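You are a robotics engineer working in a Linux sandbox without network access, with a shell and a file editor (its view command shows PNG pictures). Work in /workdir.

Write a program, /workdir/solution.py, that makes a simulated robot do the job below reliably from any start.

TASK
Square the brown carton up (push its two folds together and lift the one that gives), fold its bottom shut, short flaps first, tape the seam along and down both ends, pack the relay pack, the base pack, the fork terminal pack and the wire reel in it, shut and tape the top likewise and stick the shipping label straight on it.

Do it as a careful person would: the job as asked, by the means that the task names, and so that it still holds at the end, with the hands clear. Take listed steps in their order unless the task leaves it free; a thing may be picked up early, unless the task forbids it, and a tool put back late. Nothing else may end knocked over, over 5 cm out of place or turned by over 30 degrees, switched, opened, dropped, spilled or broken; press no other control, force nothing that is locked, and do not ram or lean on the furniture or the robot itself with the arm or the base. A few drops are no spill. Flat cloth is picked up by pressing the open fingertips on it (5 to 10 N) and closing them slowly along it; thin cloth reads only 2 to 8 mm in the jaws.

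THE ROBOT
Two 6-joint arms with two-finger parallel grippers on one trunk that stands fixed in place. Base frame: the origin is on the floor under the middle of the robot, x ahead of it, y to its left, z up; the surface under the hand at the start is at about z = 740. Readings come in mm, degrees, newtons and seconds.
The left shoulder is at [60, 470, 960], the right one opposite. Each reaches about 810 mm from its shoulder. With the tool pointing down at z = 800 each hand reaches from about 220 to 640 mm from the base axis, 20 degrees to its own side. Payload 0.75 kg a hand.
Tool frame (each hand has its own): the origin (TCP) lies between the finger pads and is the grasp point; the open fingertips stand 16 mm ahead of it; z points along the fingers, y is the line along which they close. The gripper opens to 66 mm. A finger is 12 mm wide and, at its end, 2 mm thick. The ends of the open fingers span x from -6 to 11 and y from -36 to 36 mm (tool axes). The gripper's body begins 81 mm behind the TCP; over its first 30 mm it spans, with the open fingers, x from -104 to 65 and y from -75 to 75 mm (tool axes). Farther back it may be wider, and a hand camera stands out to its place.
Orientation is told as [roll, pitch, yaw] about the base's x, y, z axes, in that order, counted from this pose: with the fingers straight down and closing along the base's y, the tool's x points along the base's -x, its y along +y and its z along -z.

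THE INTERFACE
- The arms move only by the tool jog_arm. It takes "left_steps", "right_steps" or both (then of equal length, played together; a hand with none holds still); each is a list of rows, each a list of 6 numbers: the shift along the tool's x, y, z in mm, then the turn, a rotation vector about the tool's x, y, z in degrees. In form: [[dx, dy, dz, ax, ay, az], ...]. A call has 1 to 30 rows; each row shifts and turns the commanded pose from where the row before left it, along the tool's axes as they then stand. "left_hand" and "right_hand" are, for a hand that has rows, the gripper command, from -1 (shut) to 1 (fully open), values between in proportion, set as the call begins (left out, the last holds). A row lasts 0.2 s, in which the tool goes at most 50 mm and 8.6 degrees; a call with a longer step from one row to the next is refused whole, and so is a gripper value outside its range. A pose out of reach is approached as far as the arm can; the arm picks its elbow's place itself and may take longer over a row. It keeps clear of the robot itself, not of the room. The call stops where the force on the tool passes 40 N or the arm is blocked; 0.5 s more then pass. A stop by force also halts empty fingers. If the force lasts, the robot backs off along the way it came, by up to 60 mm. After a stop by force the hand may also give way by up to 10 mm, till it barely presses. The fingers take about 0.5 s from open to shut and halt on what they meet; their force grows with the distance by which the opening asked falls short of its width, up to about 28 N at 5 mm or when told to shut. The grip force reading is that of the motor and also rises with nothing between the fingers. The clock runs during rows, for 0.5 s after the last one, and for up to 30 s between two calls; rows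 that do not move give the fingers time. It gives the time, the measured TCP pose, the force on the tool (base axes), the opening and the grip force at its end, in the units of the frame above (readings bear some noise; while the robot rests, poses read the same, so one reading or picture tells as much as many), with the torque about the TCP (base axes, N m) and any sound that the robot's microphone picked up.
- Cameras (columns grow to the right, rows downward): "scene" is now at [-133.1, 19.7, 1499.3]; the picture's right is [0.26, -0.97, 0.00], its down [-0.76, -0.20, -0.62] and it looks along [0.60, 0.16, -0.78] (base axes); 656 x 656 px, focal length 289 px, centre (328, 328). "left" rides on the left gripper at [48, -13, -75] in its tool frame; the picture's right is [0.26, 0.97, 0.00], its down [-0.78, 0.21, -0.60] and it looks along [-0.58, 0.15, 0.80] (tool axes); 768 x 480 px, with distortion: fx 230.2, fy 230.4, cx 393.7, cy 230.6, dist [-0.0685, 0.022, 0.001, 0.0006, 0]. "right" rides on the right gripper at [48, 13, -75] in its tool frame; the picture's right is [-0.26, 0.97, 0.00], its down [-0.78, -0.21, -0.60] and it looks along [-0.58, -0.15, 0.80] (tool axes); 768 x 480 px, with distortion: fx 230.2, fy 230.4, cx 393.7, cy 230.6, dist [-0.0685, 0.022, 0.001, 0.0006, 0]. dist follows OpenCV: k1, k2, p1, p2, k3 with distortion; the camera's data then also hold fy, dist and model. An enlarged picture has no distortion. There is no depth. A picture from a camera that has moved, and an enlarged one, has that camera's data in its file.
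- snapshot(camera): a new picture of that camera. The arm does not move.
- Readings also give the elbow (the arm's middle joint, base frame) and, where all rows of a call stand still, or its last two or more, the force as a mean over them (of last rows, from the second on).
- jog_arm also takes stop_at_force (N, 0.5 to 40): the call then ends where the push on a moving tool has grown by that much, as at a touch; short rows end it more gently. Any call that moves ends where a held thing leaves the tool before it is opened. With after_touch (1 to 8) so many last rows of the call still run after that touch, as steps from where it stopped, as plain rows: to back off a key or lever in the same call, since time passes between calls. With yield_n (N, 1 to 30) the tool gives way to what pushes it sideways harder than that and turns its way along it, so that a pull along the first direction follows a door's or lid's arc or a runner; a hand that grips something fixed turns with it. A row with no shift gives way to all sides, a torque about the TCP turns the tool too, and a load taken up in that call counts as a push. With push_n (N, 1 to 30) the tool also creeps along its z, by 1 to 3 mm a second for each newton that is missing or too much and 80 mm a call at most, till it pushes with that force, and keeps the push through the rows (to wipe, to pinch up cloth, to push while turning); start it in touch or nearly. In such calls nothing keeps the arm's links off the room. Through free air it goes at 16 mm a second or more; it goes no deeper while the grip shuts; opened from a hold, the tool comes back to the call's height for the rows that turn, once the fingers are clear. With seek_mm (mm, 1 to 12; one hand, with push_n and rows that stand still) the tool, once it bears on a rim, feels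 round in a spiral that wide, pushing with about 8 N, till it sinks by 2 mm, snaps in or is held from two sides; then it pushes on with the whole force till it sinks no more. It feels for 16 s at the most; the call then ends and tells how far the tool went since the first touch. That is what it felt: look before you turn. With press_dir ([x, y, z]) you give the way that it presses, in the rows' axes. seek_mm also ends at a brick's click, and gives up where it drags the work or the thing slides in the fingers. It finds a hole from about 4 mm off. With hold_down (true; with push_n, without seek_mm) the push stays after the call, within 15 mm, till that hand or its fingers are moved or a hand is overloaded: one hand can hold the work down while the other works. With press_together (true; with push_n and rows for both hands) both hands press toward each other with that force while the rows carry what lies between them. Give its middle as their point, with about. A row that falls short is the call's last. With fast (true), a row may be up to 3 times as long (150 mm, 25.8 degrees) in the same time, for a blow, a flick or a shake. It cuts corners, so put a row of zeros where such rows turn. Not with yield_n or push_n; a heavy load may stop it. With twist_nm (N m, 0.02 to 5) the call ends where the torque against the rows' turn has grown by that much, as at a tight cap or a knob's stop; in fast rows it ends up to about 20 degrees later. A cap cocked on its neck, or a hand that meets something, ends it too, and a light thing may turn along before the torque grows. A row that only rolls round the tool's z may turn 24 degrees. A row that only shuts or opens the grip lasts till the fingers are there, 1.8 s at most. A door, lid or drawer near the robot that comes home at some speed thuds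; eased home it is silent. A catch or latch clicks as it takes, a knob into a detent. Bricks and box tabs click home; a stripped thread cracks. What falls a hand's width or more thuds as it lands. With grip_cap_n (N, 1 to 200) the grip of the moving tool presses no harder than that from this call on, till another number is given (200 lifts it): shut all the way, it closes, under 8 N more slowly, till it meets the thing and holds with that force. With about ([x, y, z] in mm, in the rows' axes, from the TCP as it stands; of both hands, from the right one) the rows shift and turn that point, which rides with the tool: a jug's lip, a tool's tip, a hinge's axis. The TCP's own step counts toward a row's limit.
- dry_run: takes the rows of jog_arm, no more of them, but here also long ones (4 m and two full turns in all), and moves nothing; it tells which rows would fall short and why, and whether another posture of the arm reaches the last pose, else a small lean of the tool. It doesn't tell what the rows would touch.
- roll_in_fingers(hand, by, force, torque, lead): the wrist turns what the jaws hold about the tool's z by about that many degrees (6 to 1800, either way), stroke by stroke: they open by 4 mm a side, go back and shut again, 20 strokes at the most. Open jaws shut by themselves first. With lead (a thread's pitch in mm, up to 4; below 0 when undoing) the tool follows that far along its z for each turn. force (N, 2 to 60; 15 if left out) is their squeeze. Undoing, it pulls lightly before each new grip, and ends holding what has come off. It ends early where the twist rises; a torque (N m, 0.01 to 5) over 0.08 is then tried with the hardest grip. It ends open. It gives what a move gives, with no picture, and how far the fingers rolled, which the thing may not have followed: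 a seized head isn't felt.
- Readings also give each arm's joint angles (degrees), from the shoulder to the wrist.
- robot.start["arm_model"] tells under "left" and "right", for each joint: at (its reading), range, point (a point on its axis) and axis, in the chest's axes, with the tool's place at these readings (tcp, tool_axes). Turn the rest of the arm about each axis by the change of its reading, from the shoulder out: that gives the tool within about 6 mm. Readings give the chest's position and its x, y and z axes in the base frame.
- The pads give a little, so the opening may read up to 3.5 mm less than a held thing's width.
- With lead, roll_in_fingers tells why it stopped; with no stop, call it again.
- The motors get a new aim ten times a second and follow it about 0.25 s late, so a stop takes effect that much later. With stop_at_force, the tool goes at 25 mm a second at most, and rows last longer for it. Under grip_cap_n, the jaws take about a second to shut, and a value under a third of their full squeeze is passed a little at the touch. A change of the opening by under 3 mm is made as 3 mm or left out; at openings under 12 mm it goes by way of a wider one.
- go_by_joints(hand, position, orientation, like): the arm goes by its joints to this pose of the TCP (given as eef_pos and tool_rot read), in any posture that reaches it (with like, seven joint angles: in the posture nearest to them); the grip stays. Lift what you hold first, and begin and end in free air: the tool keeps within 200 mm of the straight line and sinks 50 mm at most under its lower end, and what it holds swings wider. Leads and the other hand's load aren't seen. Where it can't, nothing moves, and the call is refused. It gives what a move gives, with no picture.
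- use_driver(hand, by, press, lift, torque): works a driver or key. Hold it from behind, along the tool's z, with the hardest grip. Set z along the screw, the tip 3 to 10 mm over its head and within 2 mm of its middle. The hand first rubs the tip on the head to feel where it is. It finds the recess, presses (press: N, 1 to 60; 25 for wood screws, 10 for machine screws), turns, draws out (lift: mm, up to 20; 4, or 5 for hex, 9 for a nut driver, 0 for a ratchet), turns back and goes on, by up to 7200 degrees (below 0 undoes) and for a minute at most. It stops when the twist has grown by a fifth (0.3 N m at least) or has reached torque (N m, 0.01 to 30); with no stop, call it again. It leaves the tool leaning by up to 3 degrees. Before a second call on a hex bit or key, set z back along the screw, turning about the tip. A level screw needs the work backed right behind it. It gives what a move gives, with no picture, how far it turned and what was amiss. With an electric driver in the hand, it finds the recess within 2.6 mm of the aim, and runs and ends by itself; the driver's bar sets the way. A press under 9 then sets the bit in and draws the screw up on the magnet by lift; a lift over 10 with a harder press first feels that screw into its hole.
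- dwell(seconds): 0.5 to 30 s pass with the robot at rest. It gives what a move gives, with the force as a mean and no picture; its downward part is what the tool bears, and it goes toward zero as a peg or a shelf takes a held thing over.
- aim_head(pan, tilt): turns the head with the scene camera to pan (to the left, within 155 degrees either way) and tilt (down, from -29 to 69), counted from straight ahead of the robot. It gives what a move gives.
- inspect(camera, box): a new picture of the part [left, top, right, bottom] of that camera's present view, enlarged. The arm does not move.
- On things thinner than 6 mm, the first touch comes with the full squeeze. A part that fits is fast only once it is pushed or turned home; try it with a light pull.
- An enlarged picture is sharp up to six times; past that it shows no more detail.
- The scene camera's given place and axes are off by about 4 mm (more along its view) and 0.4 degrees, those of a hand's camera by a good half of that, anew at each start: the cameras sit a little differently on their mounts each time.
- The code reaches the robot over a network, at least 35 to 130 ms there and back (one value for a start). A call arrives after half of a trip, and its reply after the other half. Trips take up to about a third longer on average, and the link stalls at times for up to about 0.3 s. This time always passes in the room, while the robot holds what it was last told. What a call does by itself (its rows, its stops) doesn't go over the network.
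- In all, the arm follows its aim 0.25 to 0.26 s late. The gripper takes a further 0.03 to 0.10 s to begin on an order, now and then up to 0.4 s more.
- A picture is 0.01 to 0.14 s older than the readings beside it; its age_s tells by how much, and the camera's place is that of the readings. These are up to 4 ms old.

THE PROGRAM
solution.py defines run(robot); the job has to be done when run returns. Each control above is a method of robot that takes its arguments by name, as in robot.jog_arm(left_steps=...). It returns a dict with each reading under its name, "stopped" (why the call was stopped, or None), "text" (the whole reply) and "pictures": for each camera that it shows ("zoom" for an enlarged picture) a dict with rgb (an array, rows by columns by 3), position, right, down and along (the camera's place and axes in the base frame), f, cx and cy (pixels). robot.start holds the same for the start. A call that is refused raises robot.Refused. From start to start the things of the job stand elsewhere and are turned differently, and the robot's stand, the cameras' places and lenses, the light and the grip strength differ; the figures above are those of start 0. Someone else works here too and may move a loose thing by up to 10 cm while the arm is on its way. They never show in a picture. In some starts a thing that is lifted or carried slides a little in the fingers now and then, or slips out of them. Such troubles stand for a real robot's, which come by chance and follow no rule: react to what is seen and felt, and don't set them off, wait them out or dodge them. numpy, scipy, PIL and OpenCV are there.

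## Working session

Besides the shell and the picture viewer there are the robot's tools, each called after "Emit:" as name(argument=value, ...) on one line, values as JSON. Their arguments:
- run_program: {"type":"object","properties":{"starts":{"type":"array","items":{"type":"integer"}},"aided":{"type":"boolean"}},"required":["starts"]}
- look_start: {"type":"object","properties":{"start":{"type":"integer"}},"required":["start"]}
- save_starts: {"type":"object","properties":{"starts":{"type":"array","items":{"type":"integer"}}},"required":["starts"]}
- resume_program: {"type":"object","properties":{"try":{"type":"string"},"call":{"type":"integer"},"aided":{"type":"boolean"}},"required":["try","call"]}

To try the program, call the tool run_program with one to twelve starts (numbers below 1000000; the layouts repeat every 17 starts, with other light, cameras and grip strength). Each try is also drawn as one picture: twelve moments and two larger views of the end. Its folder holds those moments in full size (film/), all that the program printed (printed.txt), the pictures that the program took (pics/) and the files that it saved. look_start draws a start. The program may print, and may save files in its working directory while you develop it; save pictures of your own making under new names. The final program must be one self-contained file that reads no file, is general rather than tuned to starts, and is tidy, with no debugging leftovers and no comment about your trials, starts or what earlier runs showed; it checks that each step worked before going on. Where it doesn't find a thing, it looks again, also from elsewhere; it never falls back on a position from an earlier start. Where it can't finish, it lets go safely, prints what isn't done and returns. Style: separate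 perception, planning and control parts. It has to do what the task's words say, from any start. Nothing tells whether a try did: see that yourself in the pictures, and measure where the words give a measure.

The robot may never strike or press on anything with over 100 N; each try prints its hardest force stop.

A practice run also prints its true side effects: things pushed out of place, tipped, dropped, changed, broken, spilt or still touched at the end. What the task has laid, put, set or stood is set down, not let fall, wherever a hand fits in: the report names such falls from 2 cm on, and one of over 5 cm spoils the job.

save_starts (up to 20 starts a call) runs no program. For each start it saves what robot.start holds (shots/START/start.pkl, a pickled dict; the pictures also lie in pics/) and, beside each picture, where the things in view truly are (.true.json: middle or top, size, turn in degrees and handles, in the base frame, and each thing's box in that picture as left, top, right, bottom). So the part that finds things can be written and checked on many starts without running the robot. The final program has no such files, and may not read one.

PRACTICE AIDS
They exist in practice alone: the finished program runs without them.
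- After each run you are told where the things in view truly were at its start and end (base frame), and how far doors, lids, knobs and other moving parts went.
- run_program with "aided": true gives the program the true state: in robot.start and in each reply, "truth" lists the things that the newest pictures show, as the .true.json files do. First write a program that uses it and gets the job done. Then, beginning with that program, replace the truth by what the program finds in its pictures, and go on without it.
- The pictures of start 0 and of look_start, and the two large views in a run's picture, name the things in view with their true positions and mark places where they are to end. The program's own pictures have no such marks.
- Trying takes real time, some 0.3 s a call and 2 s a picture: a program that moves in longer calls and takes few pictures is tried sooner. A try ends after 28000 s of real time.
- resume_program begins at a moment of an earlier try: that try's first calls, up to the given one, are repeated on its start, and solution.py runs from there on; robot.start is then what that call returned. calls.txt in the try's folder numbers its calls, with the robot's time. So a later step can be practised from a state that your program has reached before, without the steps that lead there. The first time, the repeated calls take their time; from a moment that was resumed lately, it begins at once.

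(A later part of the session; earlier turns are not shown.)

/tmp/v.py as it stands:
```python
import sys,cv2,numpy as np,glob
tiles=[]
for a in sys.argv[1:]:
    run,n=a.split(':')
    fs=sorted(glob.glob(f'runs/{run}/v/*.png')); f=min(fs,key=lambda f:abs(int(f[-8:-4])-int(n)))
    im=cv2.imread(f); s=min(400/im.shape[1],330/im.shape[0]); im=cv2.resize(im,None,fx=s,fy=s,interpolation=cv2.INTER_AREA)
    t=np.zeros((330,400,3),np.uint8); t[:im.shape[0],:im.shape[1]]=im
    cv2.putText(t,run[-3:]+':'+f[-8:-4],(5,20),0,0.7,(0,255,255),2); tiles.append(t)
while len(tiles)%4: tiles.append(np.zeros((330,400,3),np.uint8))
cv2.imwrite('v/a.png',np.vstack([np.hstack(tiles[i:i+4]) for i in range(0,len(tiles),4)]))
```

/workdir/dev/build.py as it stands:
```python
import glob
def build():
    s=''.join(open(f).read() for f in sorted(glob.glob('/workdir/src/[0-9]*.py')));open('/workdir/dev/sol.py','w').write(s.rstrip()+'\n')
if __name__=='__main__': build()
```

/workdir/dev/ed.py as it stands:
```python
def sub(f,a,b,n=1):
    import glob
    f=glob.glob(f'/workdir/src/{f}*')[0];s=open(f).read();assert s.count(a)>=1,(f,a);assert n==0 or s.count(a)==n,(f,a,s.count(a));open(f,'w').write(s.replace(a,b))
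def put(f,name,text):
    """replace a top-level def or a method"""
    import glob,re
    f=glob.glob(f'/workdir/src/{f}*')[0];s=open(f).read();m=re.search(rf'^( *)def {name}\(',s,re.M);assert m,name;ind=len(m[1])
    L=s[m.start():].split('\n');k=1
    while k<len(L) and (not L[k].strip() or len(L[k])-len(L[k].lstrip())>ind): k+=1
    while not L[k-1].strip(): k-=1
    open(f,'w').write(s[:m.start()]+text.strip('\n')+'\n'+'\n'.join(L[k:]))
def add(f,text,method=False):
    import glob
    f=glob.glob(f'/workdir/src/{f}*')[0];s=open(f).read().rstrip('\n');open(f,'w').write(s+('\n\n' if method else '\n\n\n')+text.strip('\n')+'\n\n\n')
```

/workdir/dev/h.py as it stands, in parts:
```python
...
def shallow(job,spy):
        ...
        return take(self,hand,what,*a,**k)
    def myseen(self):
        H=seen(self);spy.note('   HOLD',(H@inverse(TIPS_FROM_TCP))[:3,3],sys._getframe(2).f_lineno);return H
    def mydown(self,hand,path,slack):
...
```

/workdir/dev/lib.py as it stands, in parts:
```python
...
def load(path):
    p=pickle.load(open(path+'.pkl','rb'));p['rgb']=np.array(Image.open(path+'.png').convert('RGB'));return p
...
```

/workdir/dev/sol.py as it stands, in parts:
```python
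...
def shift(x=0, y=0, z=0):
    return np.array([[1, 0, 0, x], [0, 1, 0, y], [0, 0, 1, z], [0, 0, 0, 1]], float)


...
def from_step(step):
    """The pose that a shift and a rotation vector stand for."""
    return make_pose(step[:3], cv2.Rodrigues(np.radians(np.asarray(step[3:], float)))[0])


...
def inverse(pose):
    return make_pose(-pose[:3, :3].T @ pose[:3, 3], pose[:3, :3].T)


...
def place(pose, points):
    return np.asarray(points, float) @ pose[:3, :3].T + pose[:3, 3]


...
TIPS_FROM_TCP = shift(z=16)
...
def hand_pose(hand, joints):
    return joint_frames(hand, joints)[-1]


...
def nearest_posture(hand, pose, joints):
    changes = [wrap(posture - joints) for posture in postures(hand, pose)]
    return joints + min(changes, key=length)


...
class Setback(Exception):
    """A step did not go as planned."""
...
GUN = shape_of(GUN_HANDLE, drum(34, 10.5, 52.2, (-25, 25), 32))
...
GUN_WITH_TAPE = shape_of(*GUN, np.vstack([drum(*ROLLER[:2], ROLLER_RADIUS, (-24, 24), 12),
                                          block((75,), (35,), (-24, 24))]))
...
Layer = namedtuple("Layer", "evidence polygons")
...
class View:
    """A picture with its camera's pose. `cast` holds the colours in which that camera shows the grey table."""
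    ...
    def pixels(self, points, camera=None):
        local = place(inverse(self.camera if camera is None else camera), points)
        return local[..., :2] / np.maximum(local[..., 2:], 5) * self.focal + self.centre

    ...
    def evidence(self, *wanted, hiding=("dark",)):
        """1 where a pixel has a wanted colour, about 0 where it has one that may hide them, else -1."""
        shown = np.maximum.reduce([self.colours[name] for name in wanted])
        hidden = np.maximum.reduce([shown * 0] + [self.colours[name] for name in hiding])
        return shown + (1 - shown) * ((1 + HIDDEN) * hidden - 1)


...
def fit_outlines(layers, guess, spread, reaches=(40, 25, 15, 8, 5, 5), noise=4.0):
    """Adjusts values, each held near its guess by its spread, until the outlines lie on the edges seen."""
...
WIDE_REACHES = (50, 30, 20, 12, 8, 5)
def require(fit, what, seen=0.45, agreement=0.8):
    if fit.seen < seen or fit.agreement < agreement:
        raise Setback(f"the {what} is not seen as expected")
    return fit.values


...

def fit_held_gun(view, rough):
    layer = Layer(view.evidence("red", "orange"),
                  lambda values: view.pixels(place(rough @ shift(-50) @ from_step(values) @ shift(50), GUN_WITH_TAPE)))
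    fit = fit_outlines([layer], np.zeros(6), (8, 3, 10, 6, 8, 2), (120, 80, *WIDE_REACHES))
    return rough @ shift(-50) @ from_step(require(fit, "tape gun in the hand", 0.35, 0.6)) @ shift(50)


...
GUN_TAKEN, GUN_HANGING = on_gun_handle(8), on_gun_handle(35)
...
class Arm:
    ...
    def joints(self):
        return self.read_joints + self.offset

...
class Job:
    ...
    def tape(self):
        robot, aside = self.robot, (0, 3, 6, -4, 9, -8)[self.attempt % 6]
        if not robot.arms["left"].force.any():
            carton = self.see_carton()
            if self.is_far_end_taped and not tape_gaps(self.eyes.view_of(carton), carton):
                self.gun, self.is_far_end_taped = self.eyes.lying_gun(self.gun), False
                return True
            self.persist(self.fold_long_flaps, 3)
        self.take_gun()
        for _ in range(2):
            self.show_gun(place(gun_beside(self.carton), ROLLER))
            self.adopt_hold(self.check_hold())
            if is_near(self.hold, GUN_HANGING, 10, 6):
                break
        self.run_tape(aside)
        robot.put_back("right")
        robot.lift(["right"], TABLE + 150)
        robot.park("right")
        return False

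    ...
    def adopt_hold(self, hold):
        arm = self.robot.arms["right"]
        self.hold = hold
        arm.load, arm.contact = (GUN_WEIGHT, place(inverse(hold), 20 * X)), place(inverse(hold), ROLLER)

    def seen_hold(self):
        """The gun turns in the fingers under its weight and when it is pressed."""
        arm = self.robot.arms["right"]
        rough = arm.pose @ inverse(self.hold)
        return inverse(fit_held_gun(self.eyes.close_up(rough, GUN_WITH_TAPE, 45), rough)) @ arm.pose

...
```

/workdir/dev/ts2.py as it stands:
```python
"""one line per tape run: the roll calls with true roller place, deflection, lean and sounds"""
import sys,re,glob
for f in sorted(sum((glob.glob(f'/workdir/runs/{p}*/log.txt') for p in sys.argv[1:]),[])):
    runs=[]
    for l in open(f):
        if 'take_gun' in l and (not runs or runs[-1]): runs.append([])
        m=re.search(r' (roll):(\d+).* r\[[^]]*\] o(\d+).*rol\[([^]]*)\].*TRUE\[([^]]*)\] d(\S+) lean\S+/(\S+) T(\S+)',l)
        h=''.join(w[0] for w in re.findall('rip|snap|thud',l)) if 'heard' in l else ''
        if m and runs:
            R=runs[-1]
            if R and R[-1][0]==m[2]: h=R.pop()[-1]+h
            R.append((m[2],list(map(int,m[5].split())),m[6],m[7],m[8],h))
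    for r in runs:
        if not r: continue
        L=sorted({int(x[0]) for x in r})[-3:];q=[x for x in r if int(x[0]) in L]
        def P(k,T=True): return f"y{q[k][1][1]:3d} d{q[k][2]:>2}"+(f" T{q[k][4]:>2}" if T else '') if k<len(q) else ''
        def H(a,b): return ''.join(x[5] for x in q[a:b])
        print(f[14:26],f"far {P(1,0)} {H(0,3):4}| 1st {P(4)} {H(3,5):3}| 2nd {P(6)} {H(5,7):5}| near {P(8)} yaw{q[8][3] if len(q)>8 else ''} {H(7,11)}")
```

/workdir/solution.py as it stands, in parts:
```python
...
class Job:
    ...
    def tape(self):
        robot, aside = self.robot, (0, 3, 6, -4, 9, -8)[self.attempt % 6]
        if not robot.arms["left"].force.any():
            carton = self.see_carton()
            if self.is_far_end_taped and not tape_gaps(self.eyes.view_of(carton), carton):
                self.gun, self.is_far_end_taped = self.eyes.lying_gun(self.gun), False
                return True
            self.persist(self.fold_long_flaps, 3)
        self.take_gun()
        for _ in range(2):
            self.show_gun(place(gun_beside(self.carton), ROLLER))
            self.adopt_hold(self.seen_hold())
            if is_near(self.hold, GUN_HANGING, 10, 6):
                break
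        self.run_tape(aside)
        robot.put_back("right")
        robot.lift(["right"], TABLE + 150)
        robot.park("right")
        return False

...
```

View /workdir/v/a.png

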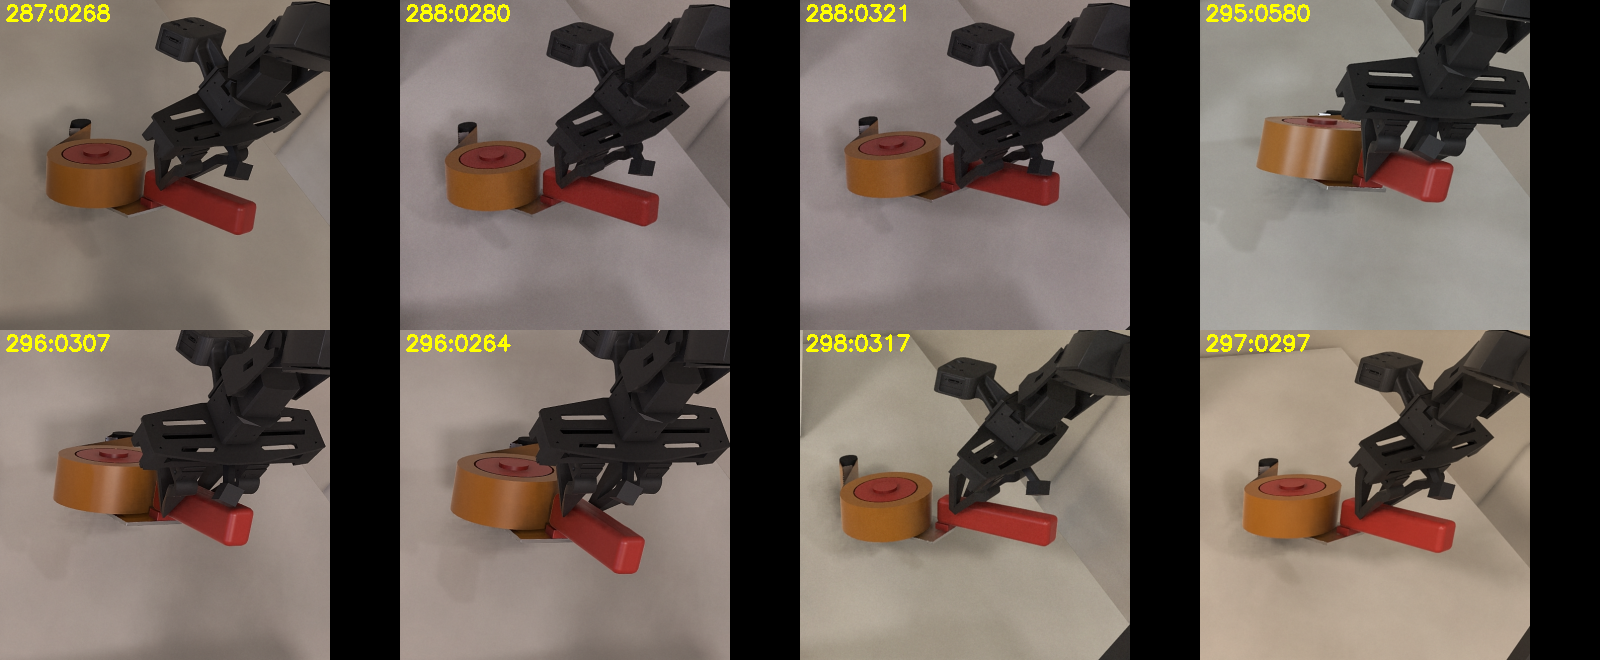

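```bash
cd /workdir; cat > /tmp/t.py <<'E'
import sys,pickle,glob,re;sys.path.insert(0,'/workdir/dev')
from sol import *
import sol
from PIL import Image
np.set_printoptions(precision=1,suppress=True,linewidth=200)
print(open('/workdir/src/30_perception.py').read().split('class View')[1][:900]) if len(sys.argv)>1 else 0
for f in sorted(glob.glob('/workdir/runs/135*/log.txt')):
    d=f[:-7];L=open(f).read().split('\n')
    for i,l in enumerate(L):
        if 'seen_hold' in l and 'take_gun' in L[i-1]:
            n=int(l.split()[0]);pic,cam,cast,truth,joints=pickle.load(open(f'{d}v/{n:04d}.pkl','rb'))
            v=View(dict(pic,rgb=np.array(Image.open(f'{d}v/{n:04d}.png'))),cam,cast)
            P=hand_pose('right',joints['right']);rough=P@inverse(GUN_HANGING)
            o=[]
            for shape in (GUN_WITH_TAPE,GUN):
                layer=Layer(v.evidence("red","orange"),lambda values: v.pixels(place(rough@shift(-50)@from_step(values)@shift(50),shape)))
                fit=fit_outlines([layer],np.zeros(6),(8,3,10,6,8,2),(120,80,*WIDE_REACHES))
                o.append(f'{fit.values} {fit.seen:.2f} {fit.agreement:.2f}')
            print(d[-4:-1],n,*o,sep='   ')
E
python3 /tmp/t.py; python3 dev/ts2.py 131 133 | cut -c1-100
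```

```text
287   268   [  1.    1.  -23.    9.7   7.1  -1.7] 0.52 0.59   [  2.4   0.4 -21.5   3.3   4.2  -1. ] 0.71 0.78
287   314   [ 3.4  0.3 -4.2  8.9  9.3 -1.2] 0.49 0.62   [ 3.9  0.2 -2.1  3.1  6.9 -0.7] 0.59 0.76
287   386   [ 4.3  0.3 -2.3  9.2  8.4 -1.3] 0.49 0.63   [ 4.7  0.3 -0.   3.1  6.  -0.8] 0.58 0.74
287   608   [ 2.4  0.3 -3.9  9.1  9.4 -1.1] 0.51 0.64   [ 3.1  0.2 -1.9  3.3  6.9 -0.5] 0.60 0.76
288   280   [  4.6   0.4 -18.8  -0.8   1.8   0.7] 0.60 0.84   [  4.5   0.4 -18.8  -0.3   2.1   0.5] 0.65 0.91
288   321   [ 3.6  0.2 -3.1 10.7 10.1 -1. ] 0.47 0.58   [ 4.3 -0.1 -0.6  3.6  7.  -0.4] 0.60 0.76
288   362   [ 5.3  0.5 -2.1 11.1  9.4 -1. ] 0.47 0.61   [6.5 0.1 0.4 3.8 6.  0.1] 0.59 0.76
288   430   [ 7.6  0.2 -0.1  3.9  6.1  0.2] 0.55 0.72   [ 7.4  0.2 -0.1  3.8  6.3 -0.1] 0.59 0.79
288   647   [6.1 0.  0.2 3.9 6.3 0.1] 0.56 0.71   [ 5.9  0.1  0.2  3.9  6.4 -0. ] 0.61 0.78
293   305   [  1.5   0.7 -17.5   5.5   6.2  -0.2] 0.65 0.73   [  2.5   0.3 -16.8   2.8   5.    0.1] 0.69 0.76
293   347   [4.4 0.9 0.5 4.3 7.  0.1] 0.53 0.73   [ 4.5  0.8 -0.7  6.4  7.9  0. ] 0.51 0.67
293   418   [4.3 0.8 0.4 4.1 7.4 0.1] 0.53 0.73   [ 4.2  0.7 -0.8  6.2  8.3 -0. ] 0.50 0.67
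293   490   [4.6 0.8 2.6 4.7 6.2 0.2] 0.56 0.72   [4.7 0.7 1.3 7.1 7.2 0.1] 0.51 0.66
293   716   [3.9 0.7 0.8 4.4 7.3 0.2] 0.54 0.75   [ 4.   0.7 -0.4  6.5  8.2  0.1] 0.50 0.66
294   285   [  1.8   0.4 -22.8   3.3   3.   -0.6] 0.65 0.76   [  1.7   0.4 -22.8   3.4   3.1  -0.7] 0.72 0.83
294   327   [ 3.6  0.3 -3.4  8.8  8.2 -1.3] 0.49 0.63   [ 4.4  0.3 -1.3  3.   5.7 -0.6] 0.60 0.75
294   553   [ 3.4  0.4 -4.3  8.8  8.7 -1.2] 0.49 0.63   [ 4.3  0.4 -2.2  3.2  6.3 -0.5] 0.60 0.76
295   302   [  2.    1.3 -22.    6.8   3.7  -0.5] 0.61 0.77   [  1.3   1.1 -23.    8.8   4.8  -0.9] 0.58 0.69
295   346   [ 1.6 -0.2 -3.6  6.5  8.4 -0.5] 0.48 0.63   [ 1.5 -0.2 -3.5  6.2  8.3 -0.5] 0.52 0.71
295   580   [ 4.1  0.5 -4.1  6.5  8.4 -0.5] 0.46 0.60   [ 4.   0.5 -4.   6.2  8.2 -0.5] 0.50 0.68
295   624   [ 4.6  0.6 -3.1  6.3  8.  -0.5] 0.46 0.61   [ 4.4  0.7 -3.   5.9  7.8 -0.5] 0.50 0.69
295   695   [ 3.9  0.5 -2.7  5.4  7.5 -0.3] 0.46 0.61   [ 3.8  0.6 -2.6  5.2  7.4 -0.3] 0.50 0.68
296   264   [  0.3   1.  -20.3   7.4   5.   -0.9] 0.51 0.65   [  0.1   0.9 -22.   11.    6.5  -1.1] 0.46 0.57
296   307   [ 2.7 -0.1 -3.7 12.1 10.1 -1. ] 0.39 0.54   [ 2.1  0.1 -2.4  9.1  8.7 -1. ] 0.45 0.66
296   349   [ 2.6  0.3 -0.3  6.7  7.1 -0.8] 0.51 0.76   [ 2.4  0.2 -1.5  8.7  8.  -1. ] 0.45 0.68
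296   422   [ 2.4 -0.  -0.6  6.4  7.2 -0.7] 0.53 0.78   [ 2.8 -0.1  0.8  2.7  5.9 -0.5] 0.54 0.71
296   651   [ 3.1  0.4 -0.8  6.1  7.2 -0.6] 0.50 0.74   [ 3.8  0.2  0.5  2.5  5.9 -0.3] 0.51 0.69
297   297   [  7.3   1.1 -20.6   3.4   2.5   0.5] 0.65 0.79   [  7.2   1.1 -20.6   3.5   2.5   0.5] 0.70 0.84
297   341   [ 7.5  0.7 -4.2  3.2  7.2  0.4] 0.60 0.75   [ 7.4  0.7 -4.2  3.2  7.3  0.4] 0.64 0.80
297   572   [ 6.8  1.  -4.2  8.5  8.5  0.2] 0.47 0.63   [ 7.2  0.9 -2.1  3.2  6.2  0.6] 0.61 0.78
298   317   [  9.    1.  -21.7   1.8   1.6   0.4] 0.77 0.91   [  9.    1.1 -21.6   1.9   1.5   0.6] 0.86 0.97
298   358   [ 8.7  0.3 -4.   2.1  7.9  0.1] 0.68 0.91   [ 8.8  0.4 -4.   2.3  7.7  0.6] 0.80 0.97
298   602   [ 9.7  0.4 -2.8  2.3  7.   0.7] 0.67 0.88   [ 9.6  0.4 -2.7  2.2  7.1  0.5] 0.72 0.94
131_start205 far y  6 d 9 rrr | 1st y  0 d 4 T-2 r  | 2nd y  0 d 6 T-2 rrrrr| near y -1 d-5 T 2 yaw-
131_start205 far y  9 d10 rrr | 1st y  0 d 4 T-2 r  | 2nd y  4 d 5 T-1 rrrrr| near y  2 d 0 T 2 yaw-
131_start214 far y  8 d11 rr  | 1st y  0 d 6 T-3 rr | 2nd y -1 d 8 T-3 rrrrr| near y  2 d 2 T 0 yaw1
131_start214 far y  2 d11 rsrr| 1st y  2 d 5 T-3 rr | 2nd y  3 d 8 T-2 rrrrr| near y -6 d-5 T 2 yaw-
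131_start220 far y  1 d 7 rr  | 1st y  1 d 4 T-3 rr | 2nd y  2 d 6 T-2 rrrrr| near y  1 d-2 T 3 yaw-
131_start220 far y  7 d 6 rr  | 1st y  4 d 4 T-4 rr | 2nd y  9 d 5 T-4 rrrrr| near y 11 d 2 T 0 yaw2
131_start232 far y 10 d 7 rr  | 1st y  4 d 3 T-1 rr | 2nd y  3 d 6 T-1 rrrrr| near y -4 d-2 T 4 yaw0
131_start232 far y  4 d 9 rr  | 1st y  7 d 3 T-4 rr | 2nd y  9 d 6 T-4 rrrrr| near y  5 d 2 T 1 yaw0
131_start241 far y  6 d11 rr  | 1st y  6 d 5 T-4 rr | 2nd y  1 d 9 T-2 rrrrr| near y-10 d-3 T 3 yaw-
131_start241 far y  7 d11 rsrsrr| 1st y  0 d 5 T-3 rr | 2nd y -1 d 8 T-3 rrrrr| near y -2 d 2 T 1 ya
131_start243 far y 11 d 9 rrr | 1st y  8 d 3 T-3 r  | 2nd y 10 d 4 T-2 rrrrr| near y  3 d-2 T 3 yaw-
131_start243 far y 11 d 8 rrr | 1st y  9 d 3 T-3 r  | 2nd y  9 d 5 T-1 rrrrr| near y  8 d-2 T 3 yaw-
131_start249 far y  2 d 9 rr  | 1st y  4 d 3 T-2 rr | 2nd y  6 d 5 T-2 rrrrr| near y  0 d-3 T 3 yaw-
131_start249 far y  4 d 9 rr  | 1st y  1 d 3 T-3 rr | 2nd y  2 d 5 T-2 rrrrrr| near y -4 d 0 T 2 yaw
131_start264 far y  5 d 9 rr  | 1st y  0 d 5 T-2 rr | 2nd y -1 d 7 T-2 rrrrr| near y -7 d-5 T 2 yaw-
131_start264 far y  7 d 9 rr  | 1st y  7 d 5 T-4 rr | 2nd y  2 d 7 T-2 rrrrr| near y -4 d-4 T 4 yaw-
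131_start264 far y  2 d 9 rr  | 1st y -1 d 5 T-2 rr | 2nd y  0 d 7 T-2 rrrrr| near y -2 d 0 T 2 yaw1
131_start266 far y  7 d10 rr  | 1st y  1 d 5 T-2 rr | 2nd y  3 d 8 T-2 rrrrr| near y -3 d-4 T 4 yaw-
131_start266 far y  3 d11 rr  | 1st y  3 d 5 T-1 rr | 2nd y  3 d 7 T-1 rrrrr| near y -4 d-0 T 4 yaw-
131_start268 far y  6 d 8 rr  | 1st y  4 d 3 T-3 rr | 2nd y  1 d 5 T-2 rrrrr| near y  7 d 1 T 2 yaw-
131_start268 far y 11 d 8 rr  | 1st y  2 d 4 T-3 rr | 2nd y  3 d 6 T-1 rrrrr| near y  4 d 1 T 2 yaw0
131_start270 far y  8 d 5 rr  | 1st y  8 d 3 T-3 rr | 2nd y  7 d 4 T-3 rrrrr| near y  1 d 1 T 2 yaw2
131_start270 far y  6 d 7 rr  | 1st y  7 d 3 T-1 rr | 2nd y 10 d 5 T-1 rrrrr| near y  8 d-1 T 4 yaw1
131_start273 far y  5 d11 rr  | 1st y  1 d 4 T-2 r  | 2nd y  2 d 6 T-2 rrrrr| near y -6 d-7 T 3 yaw-
131_start273 far y  3 d11 rr  | 1st y -2 d 5 T-3 rr | 2nd y  1 d 7 T-2 rrrrr| near y  0 d 0 T 0 yaw-
133_start279 far y  9 d 9 rr  | 1st y  1 d 4 T-2 rr | 2nd y  3 d 6 T-2 rrrrr| near y  2 d 1 T 2 yaw1
133_start279 far y  9 d10 rrr | 1st y  1 d 5 T-2 r  | 2nd y  3 d 7 T-2 rrrrr| near y  1 d-0 T 2 yaw0
133_start286 far y  9 d 9 rrr | 1st y-13 d 5 T 1    | 2nd       | near  yaw 
133_start286 far y  8 d 9 rrr | 1st y  8 d 4 T-2 r  | 2nd y  6 d 6 T-1 rrrrr| near y  8 d-4 T 3 yaw-
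133_start286 far y  3 d10 rr  | 1st y  0 d 5 T-3 rr | 2nd y  3 d 7 T-2 rrrrr| near y  1 d-4 T 2 yaw-
```

```bash
cd /workdir; python3 /tmp/v.py 135_start287:365 135_start287:436 135_start288:410 135_start288:478 135_start293:395 135_start293:469 135_start293:539 135_start296:397; grep -A12 "lay_strip.*l\[" runs/135_start293/log.txt | grep -E "roll|lay_strip" | head -12 | sed 's/C\[[^h]*//; s/ q\[[^]]*\]//' | cut -c1-220
```

```text
355 t788 jog_ lay_strip:2334  r[ 521 -106  412] o22 F[ 8  4 -1] rol[143   7  45] TRUE[146   8  52] d0 lean-2/-4 T-1 fb=90 ft=2 kb=89 kw=88 lb=93 lw=88
356 t791 jog_ roll:2361  r[ 521 -108  319] o22 F[-2  0 -4] rol[143   5 -47] TRUE[146   8 -40] d-0 lean-2/-5 T-1 fb=90 ft=2 kb=89 kw=88 lb=93 lw=88
357 t792 jog_ roll:2362  r[ 517 -106  316] o22 F[ 2  0 -4] rol[138   3 -50] TRUE[141   4 -43] d-0 lean-1/-4 T-1 fb=90 ft=2 kb=89 kw=88 lb=93 lw=88
358 t794 jog_ roll:2365  l[317 -43 185] o51 F[-3  4 15] r[498 -97 319] o23 F[ 9  0 -2] rol[110   5 -47] TRUE[131   4 -44] d5 lean-1/-5 T-1 fb=90 ft=2 kb=89 kw=88 lb=93 lw=88 heard: rip
359 t798 jog_ roll:2368  r[488 -94 358] o24 F[ 1 -5 -9] rol[99  2 -8] TRUE[133   2  -4] d9 lean-1/-5 T-1 fb=90 ft=2 kb=89 kw=88 lb=93 lw=88 heard: rip
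360 t801 jog_ roll:2370  l[316 -44 185] o50 F[-2  1 13] r[ 508 -102  402] o22 F[-6 -4 -8] rol[129   4  35] TRUE[135   5  38] d1 lean-2/-4 T-2 fb=90 ft=2 kb=89 kw=88 lb=93 lw=88
363 t810 jog_ lay_strip:2339  r[334 -27 345] o22 F[-1 -2 -6] rol[100   4  44] TRUE[109   5  49] d1 lean-4/-1 T-3 fb=90 ft=2 kb=89 kw=88 lb=93 lw=88
364 t812 jog_ roll:2361  r[334 -27 345] o22 F[ 0 -2 -6] rol[100   4  44] TRUE[110   6  49] d1 lean-4/-1 T-3 fb=90 ft=2 kb=89 kw=88 lb=93 lw=88
365 t813 jog_ roll:2362  r[335 -28 345] o22 F[-1 -6 -7] rol[99  2 42] TRUE[108   3  46] d1 lean-4/-2 T-4 fb=90 ft=2 kb=89 kw=88 lb=93 lw=88
366 t815 jog_ roll:2365  l[316 -44 186] o50 F[ 0  0 13] r[331 -25 314] o22 F[-1  0  1] rol[89  6  6] TRUE[102   7  15] d3 lean-5/-2 T-4 fb=90 ft=2 kb=90 kw=88 lb=93 lw=88 heard: rip
367 t818 jog_ roll:2368  r[302 -12 312] o22 F[ 1 -3 -1] rol[58  3  5] TRUE[71  5 15] d3 lean-5/-2 T-5 fb=90 ft=2 kb=90 kw=88 lb=93 lw=88 heard: rip
368 t822 jog_ lay_strip:2346  l[384  -4 185] o50 F[ 2  0 12] fb=90 ft=2 kb=90 kw=88 lb=93 lw=88
```

View /workdir/v/a.png

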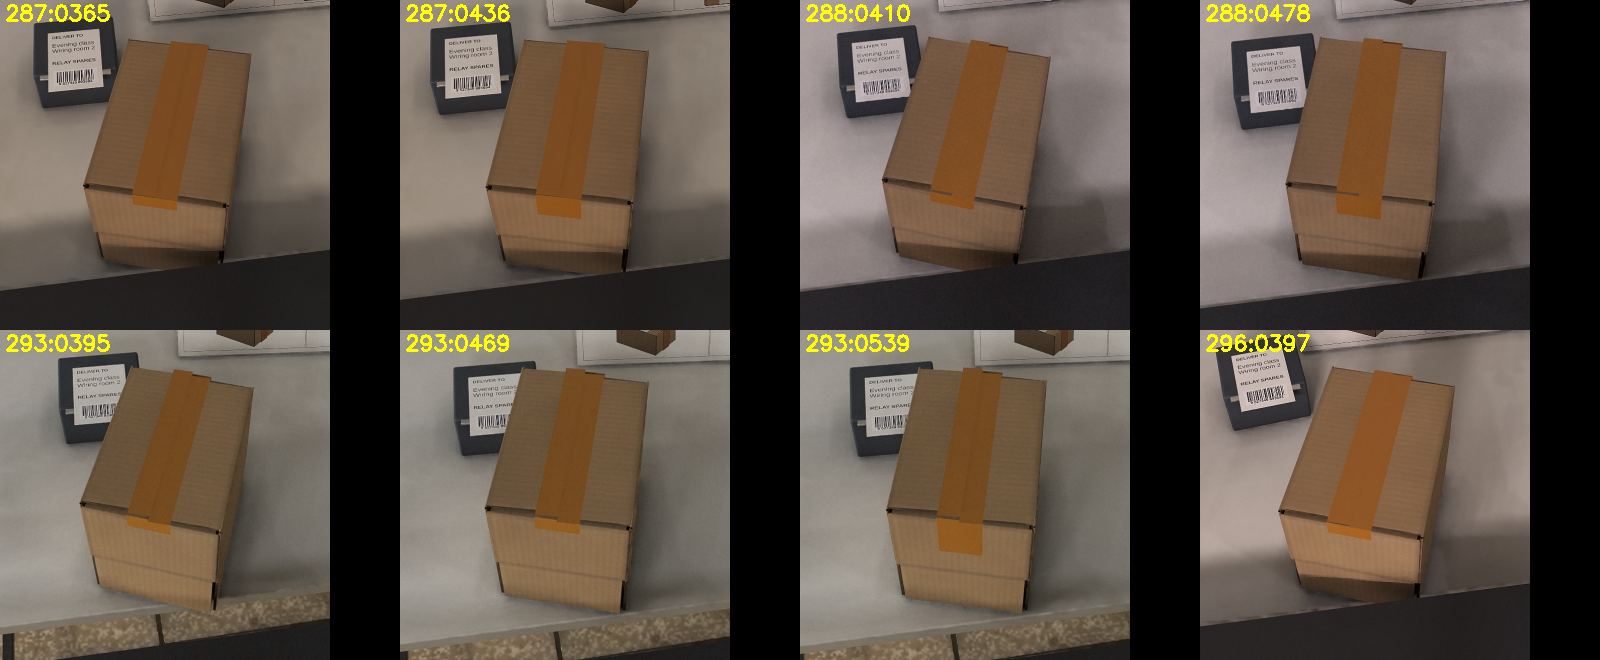

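```bash
cd /workdir; cat > /tmp/e.py <<'E'
import sys;sys.path.insert(0,'/workdir/dev')
from ed import *
sub('60','(0, 3, 6, -4, 9, -8)','(0, 0, -3, 3, -5, 5)')
sub('60','''            self.adopt_hold(self.check_hold())
''','''            self.adopt_hold(self.seen_hold())
            self.check_hold(self.hold)
''')
sub('60','''        self.check_hold()
''','''        self.check_hold(self.seen_hold(agreement=0.4))
''')
put('60','check_hold','''
    def check_hold(self, hold):
        """A handle that has slid toward the fingertips would soon drop out, and is set down that much higher."""
        arm, slide = self.robot.arms["right"], (hold @ inverse(TIPS_FROM_TCP))[2, 3]
        if slide > 10 + self.attempt:
            arm.taken_at = nearest_posture("right", shift(z=slide) @ hand_pose("right", arm.taken_at), arm.taken_at)
            raise Setback("the tape gun has slid in the fingers")
''')
sub('60','def seen_hold(self):','def seen_hold(self, agreement=0.6):')
sub('60','GUN_WITH_TAPE, 45), rough)) @ arm.pose','GUN_WITH_TAPE, 45), rough, agreement)) @ arm.pose')
sub('35','def fit_held_gun(view, rough):','def fit_held_gun(view, rough, agreement):')
sub('35','''    return rough @ shift(-50) @ from_step(require(fit, "tape gun in the hand", 0.35, 0.6)) @ shift(50)''','''    return rough @ shift(-50) @ from_step(require(fit, "tape gun in the hand", 0.6 * agreement, agreement)) @ shift(50)''')
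E
python3 /tmp/e.py; sed -i 's/def myseen(self):/def myseen(self,**k):/; s/H=seen(self);/H=seen(self,**k);/' dev/h.py; grep -n "seen_hold" dev/fake.py; python3 dev/build.py; python3 dev/lint.py; diff dev/sol_132.py dev/sol.py; cp dev/sol.py dev/sol_136.py; cp dev/sol.py solution.py
```

```text
2470 lines
709c709
< def fit_held_gun(view, rough):
---
> def fit_held_gun(view, rough, agreement):
713c713
<     return rough @ shift(-50) @ from_step(require(fit, "tape gun in the hand", 0.35, 0.6)) @ shift(50)
---
>     return rough @ shift(-50) @ from_step(require(fit, "tape gun in the hand", 0.6 * agreement, agreement)) @ shift(50)
1773a1774,1778
>     def gets_down(self, hand, path, slack):
>         """Lowers a hand along a path and tells whether it got to the height of its end."""
>         self.move({hand: path}, SLOW)
>         return self.arms[hand].pose[2, 3] < path[-1][2, 3] + slack
> 
1819,1821c1824
<         self.move({hand: [shift(z=2) @ taken]}, SLOW)
<         arm.unload()
<         self.move({hand: [shift(z=-2) @ taken]}, SLOW)
---
>         self.set_down(hand, taken)
1823c1826,1838
<         self.move({hand: [taken @ shift(z=-45)]})
---
>         self.move({hand: [arm.aim @ shift(z=-47)]})
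> 
>     def set_down(self, hand, pose):
>         """A load that has slid in the fingers is down sooner, which may stop the hand."""
>         arm = self.arms[hand]
>         try:
>             if self.gets_down(hand, [shift(z=12) @ pose], 9):
>                 self.move({hand: [shift(z=2) @ pose]}, SLOW)
>                 arm.unload()
>                 self.move({hand: [shift(z=-2) @ pose]}, SLOW)
>         except Setback:
>             if arm.pose[2, 3] > pose[2, 3] + 35:
>                 raise
2023a2039
>         robot = self.robot
2025,2027c2041,2042
<             way = way_in(grasp @ shift(y=aside))
<             self.robot.move({hand: way}, SLOW)
<             if self.robot.arms[hand].pose[2, 3] < grasp[2, 3] + 11:
---
>             *coming, around = way_in(grasp @ shift(y=aside))
>             if robot.gets_down(hand, [*coming, around @ shift(z=-9)], 8) and robot.gets_down(hand, [around], 11):
2029c2044
<             self.robot.move({hand: way[:1]}, SLOW)
---
>             robot.move({hand: coming[:1]}, SLOW)
2231c2246
<         robot, aside = self.robot, (0, 3, 6, -4, 9, -8)[self.attempt % 6]
---
>         robot, aside = self.robot, (0, 0, -3, 3, -5, 5)[self.attempt % 6]
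2241a2257
>             self.check_hold(self.hold)
2268a2285
>         self.check_hold(self.seen_hold(agreement=0.4))
2278c2295
<     def seen_hold(self):
---
>     def seen_hold(self, agreement=0.6):
2282c2299,2306
<         return inverse(fit_held_gun(self.eyes.close_up(rough, GUN_WITH_TAPE, 45), rough)) @ arm.pose
---
>         return inverse(fit_held_gun(self.eyes.close_up(rough, GUN_WITH_TAPE, 45), rough, agreement)) @ arm.pose
> 
>     def check_hold(self, hold):
>         """A handle that has slid toward the fingertips would soon drop out, and is set down that much higher."""
>         arm, slide = self.robot.arms["right"], (hold @ inverse(TIPS_FROM_TCP))[2, 3]
>         if slide > 10 + self.attempt:
>             arm.taken_at = nearest_posture("right", shift(z=slide) @ hand_pose("right", arm.taken_at), arm.taken_at)
>             raise Setback("the tape gun has slid in the fingers")
```

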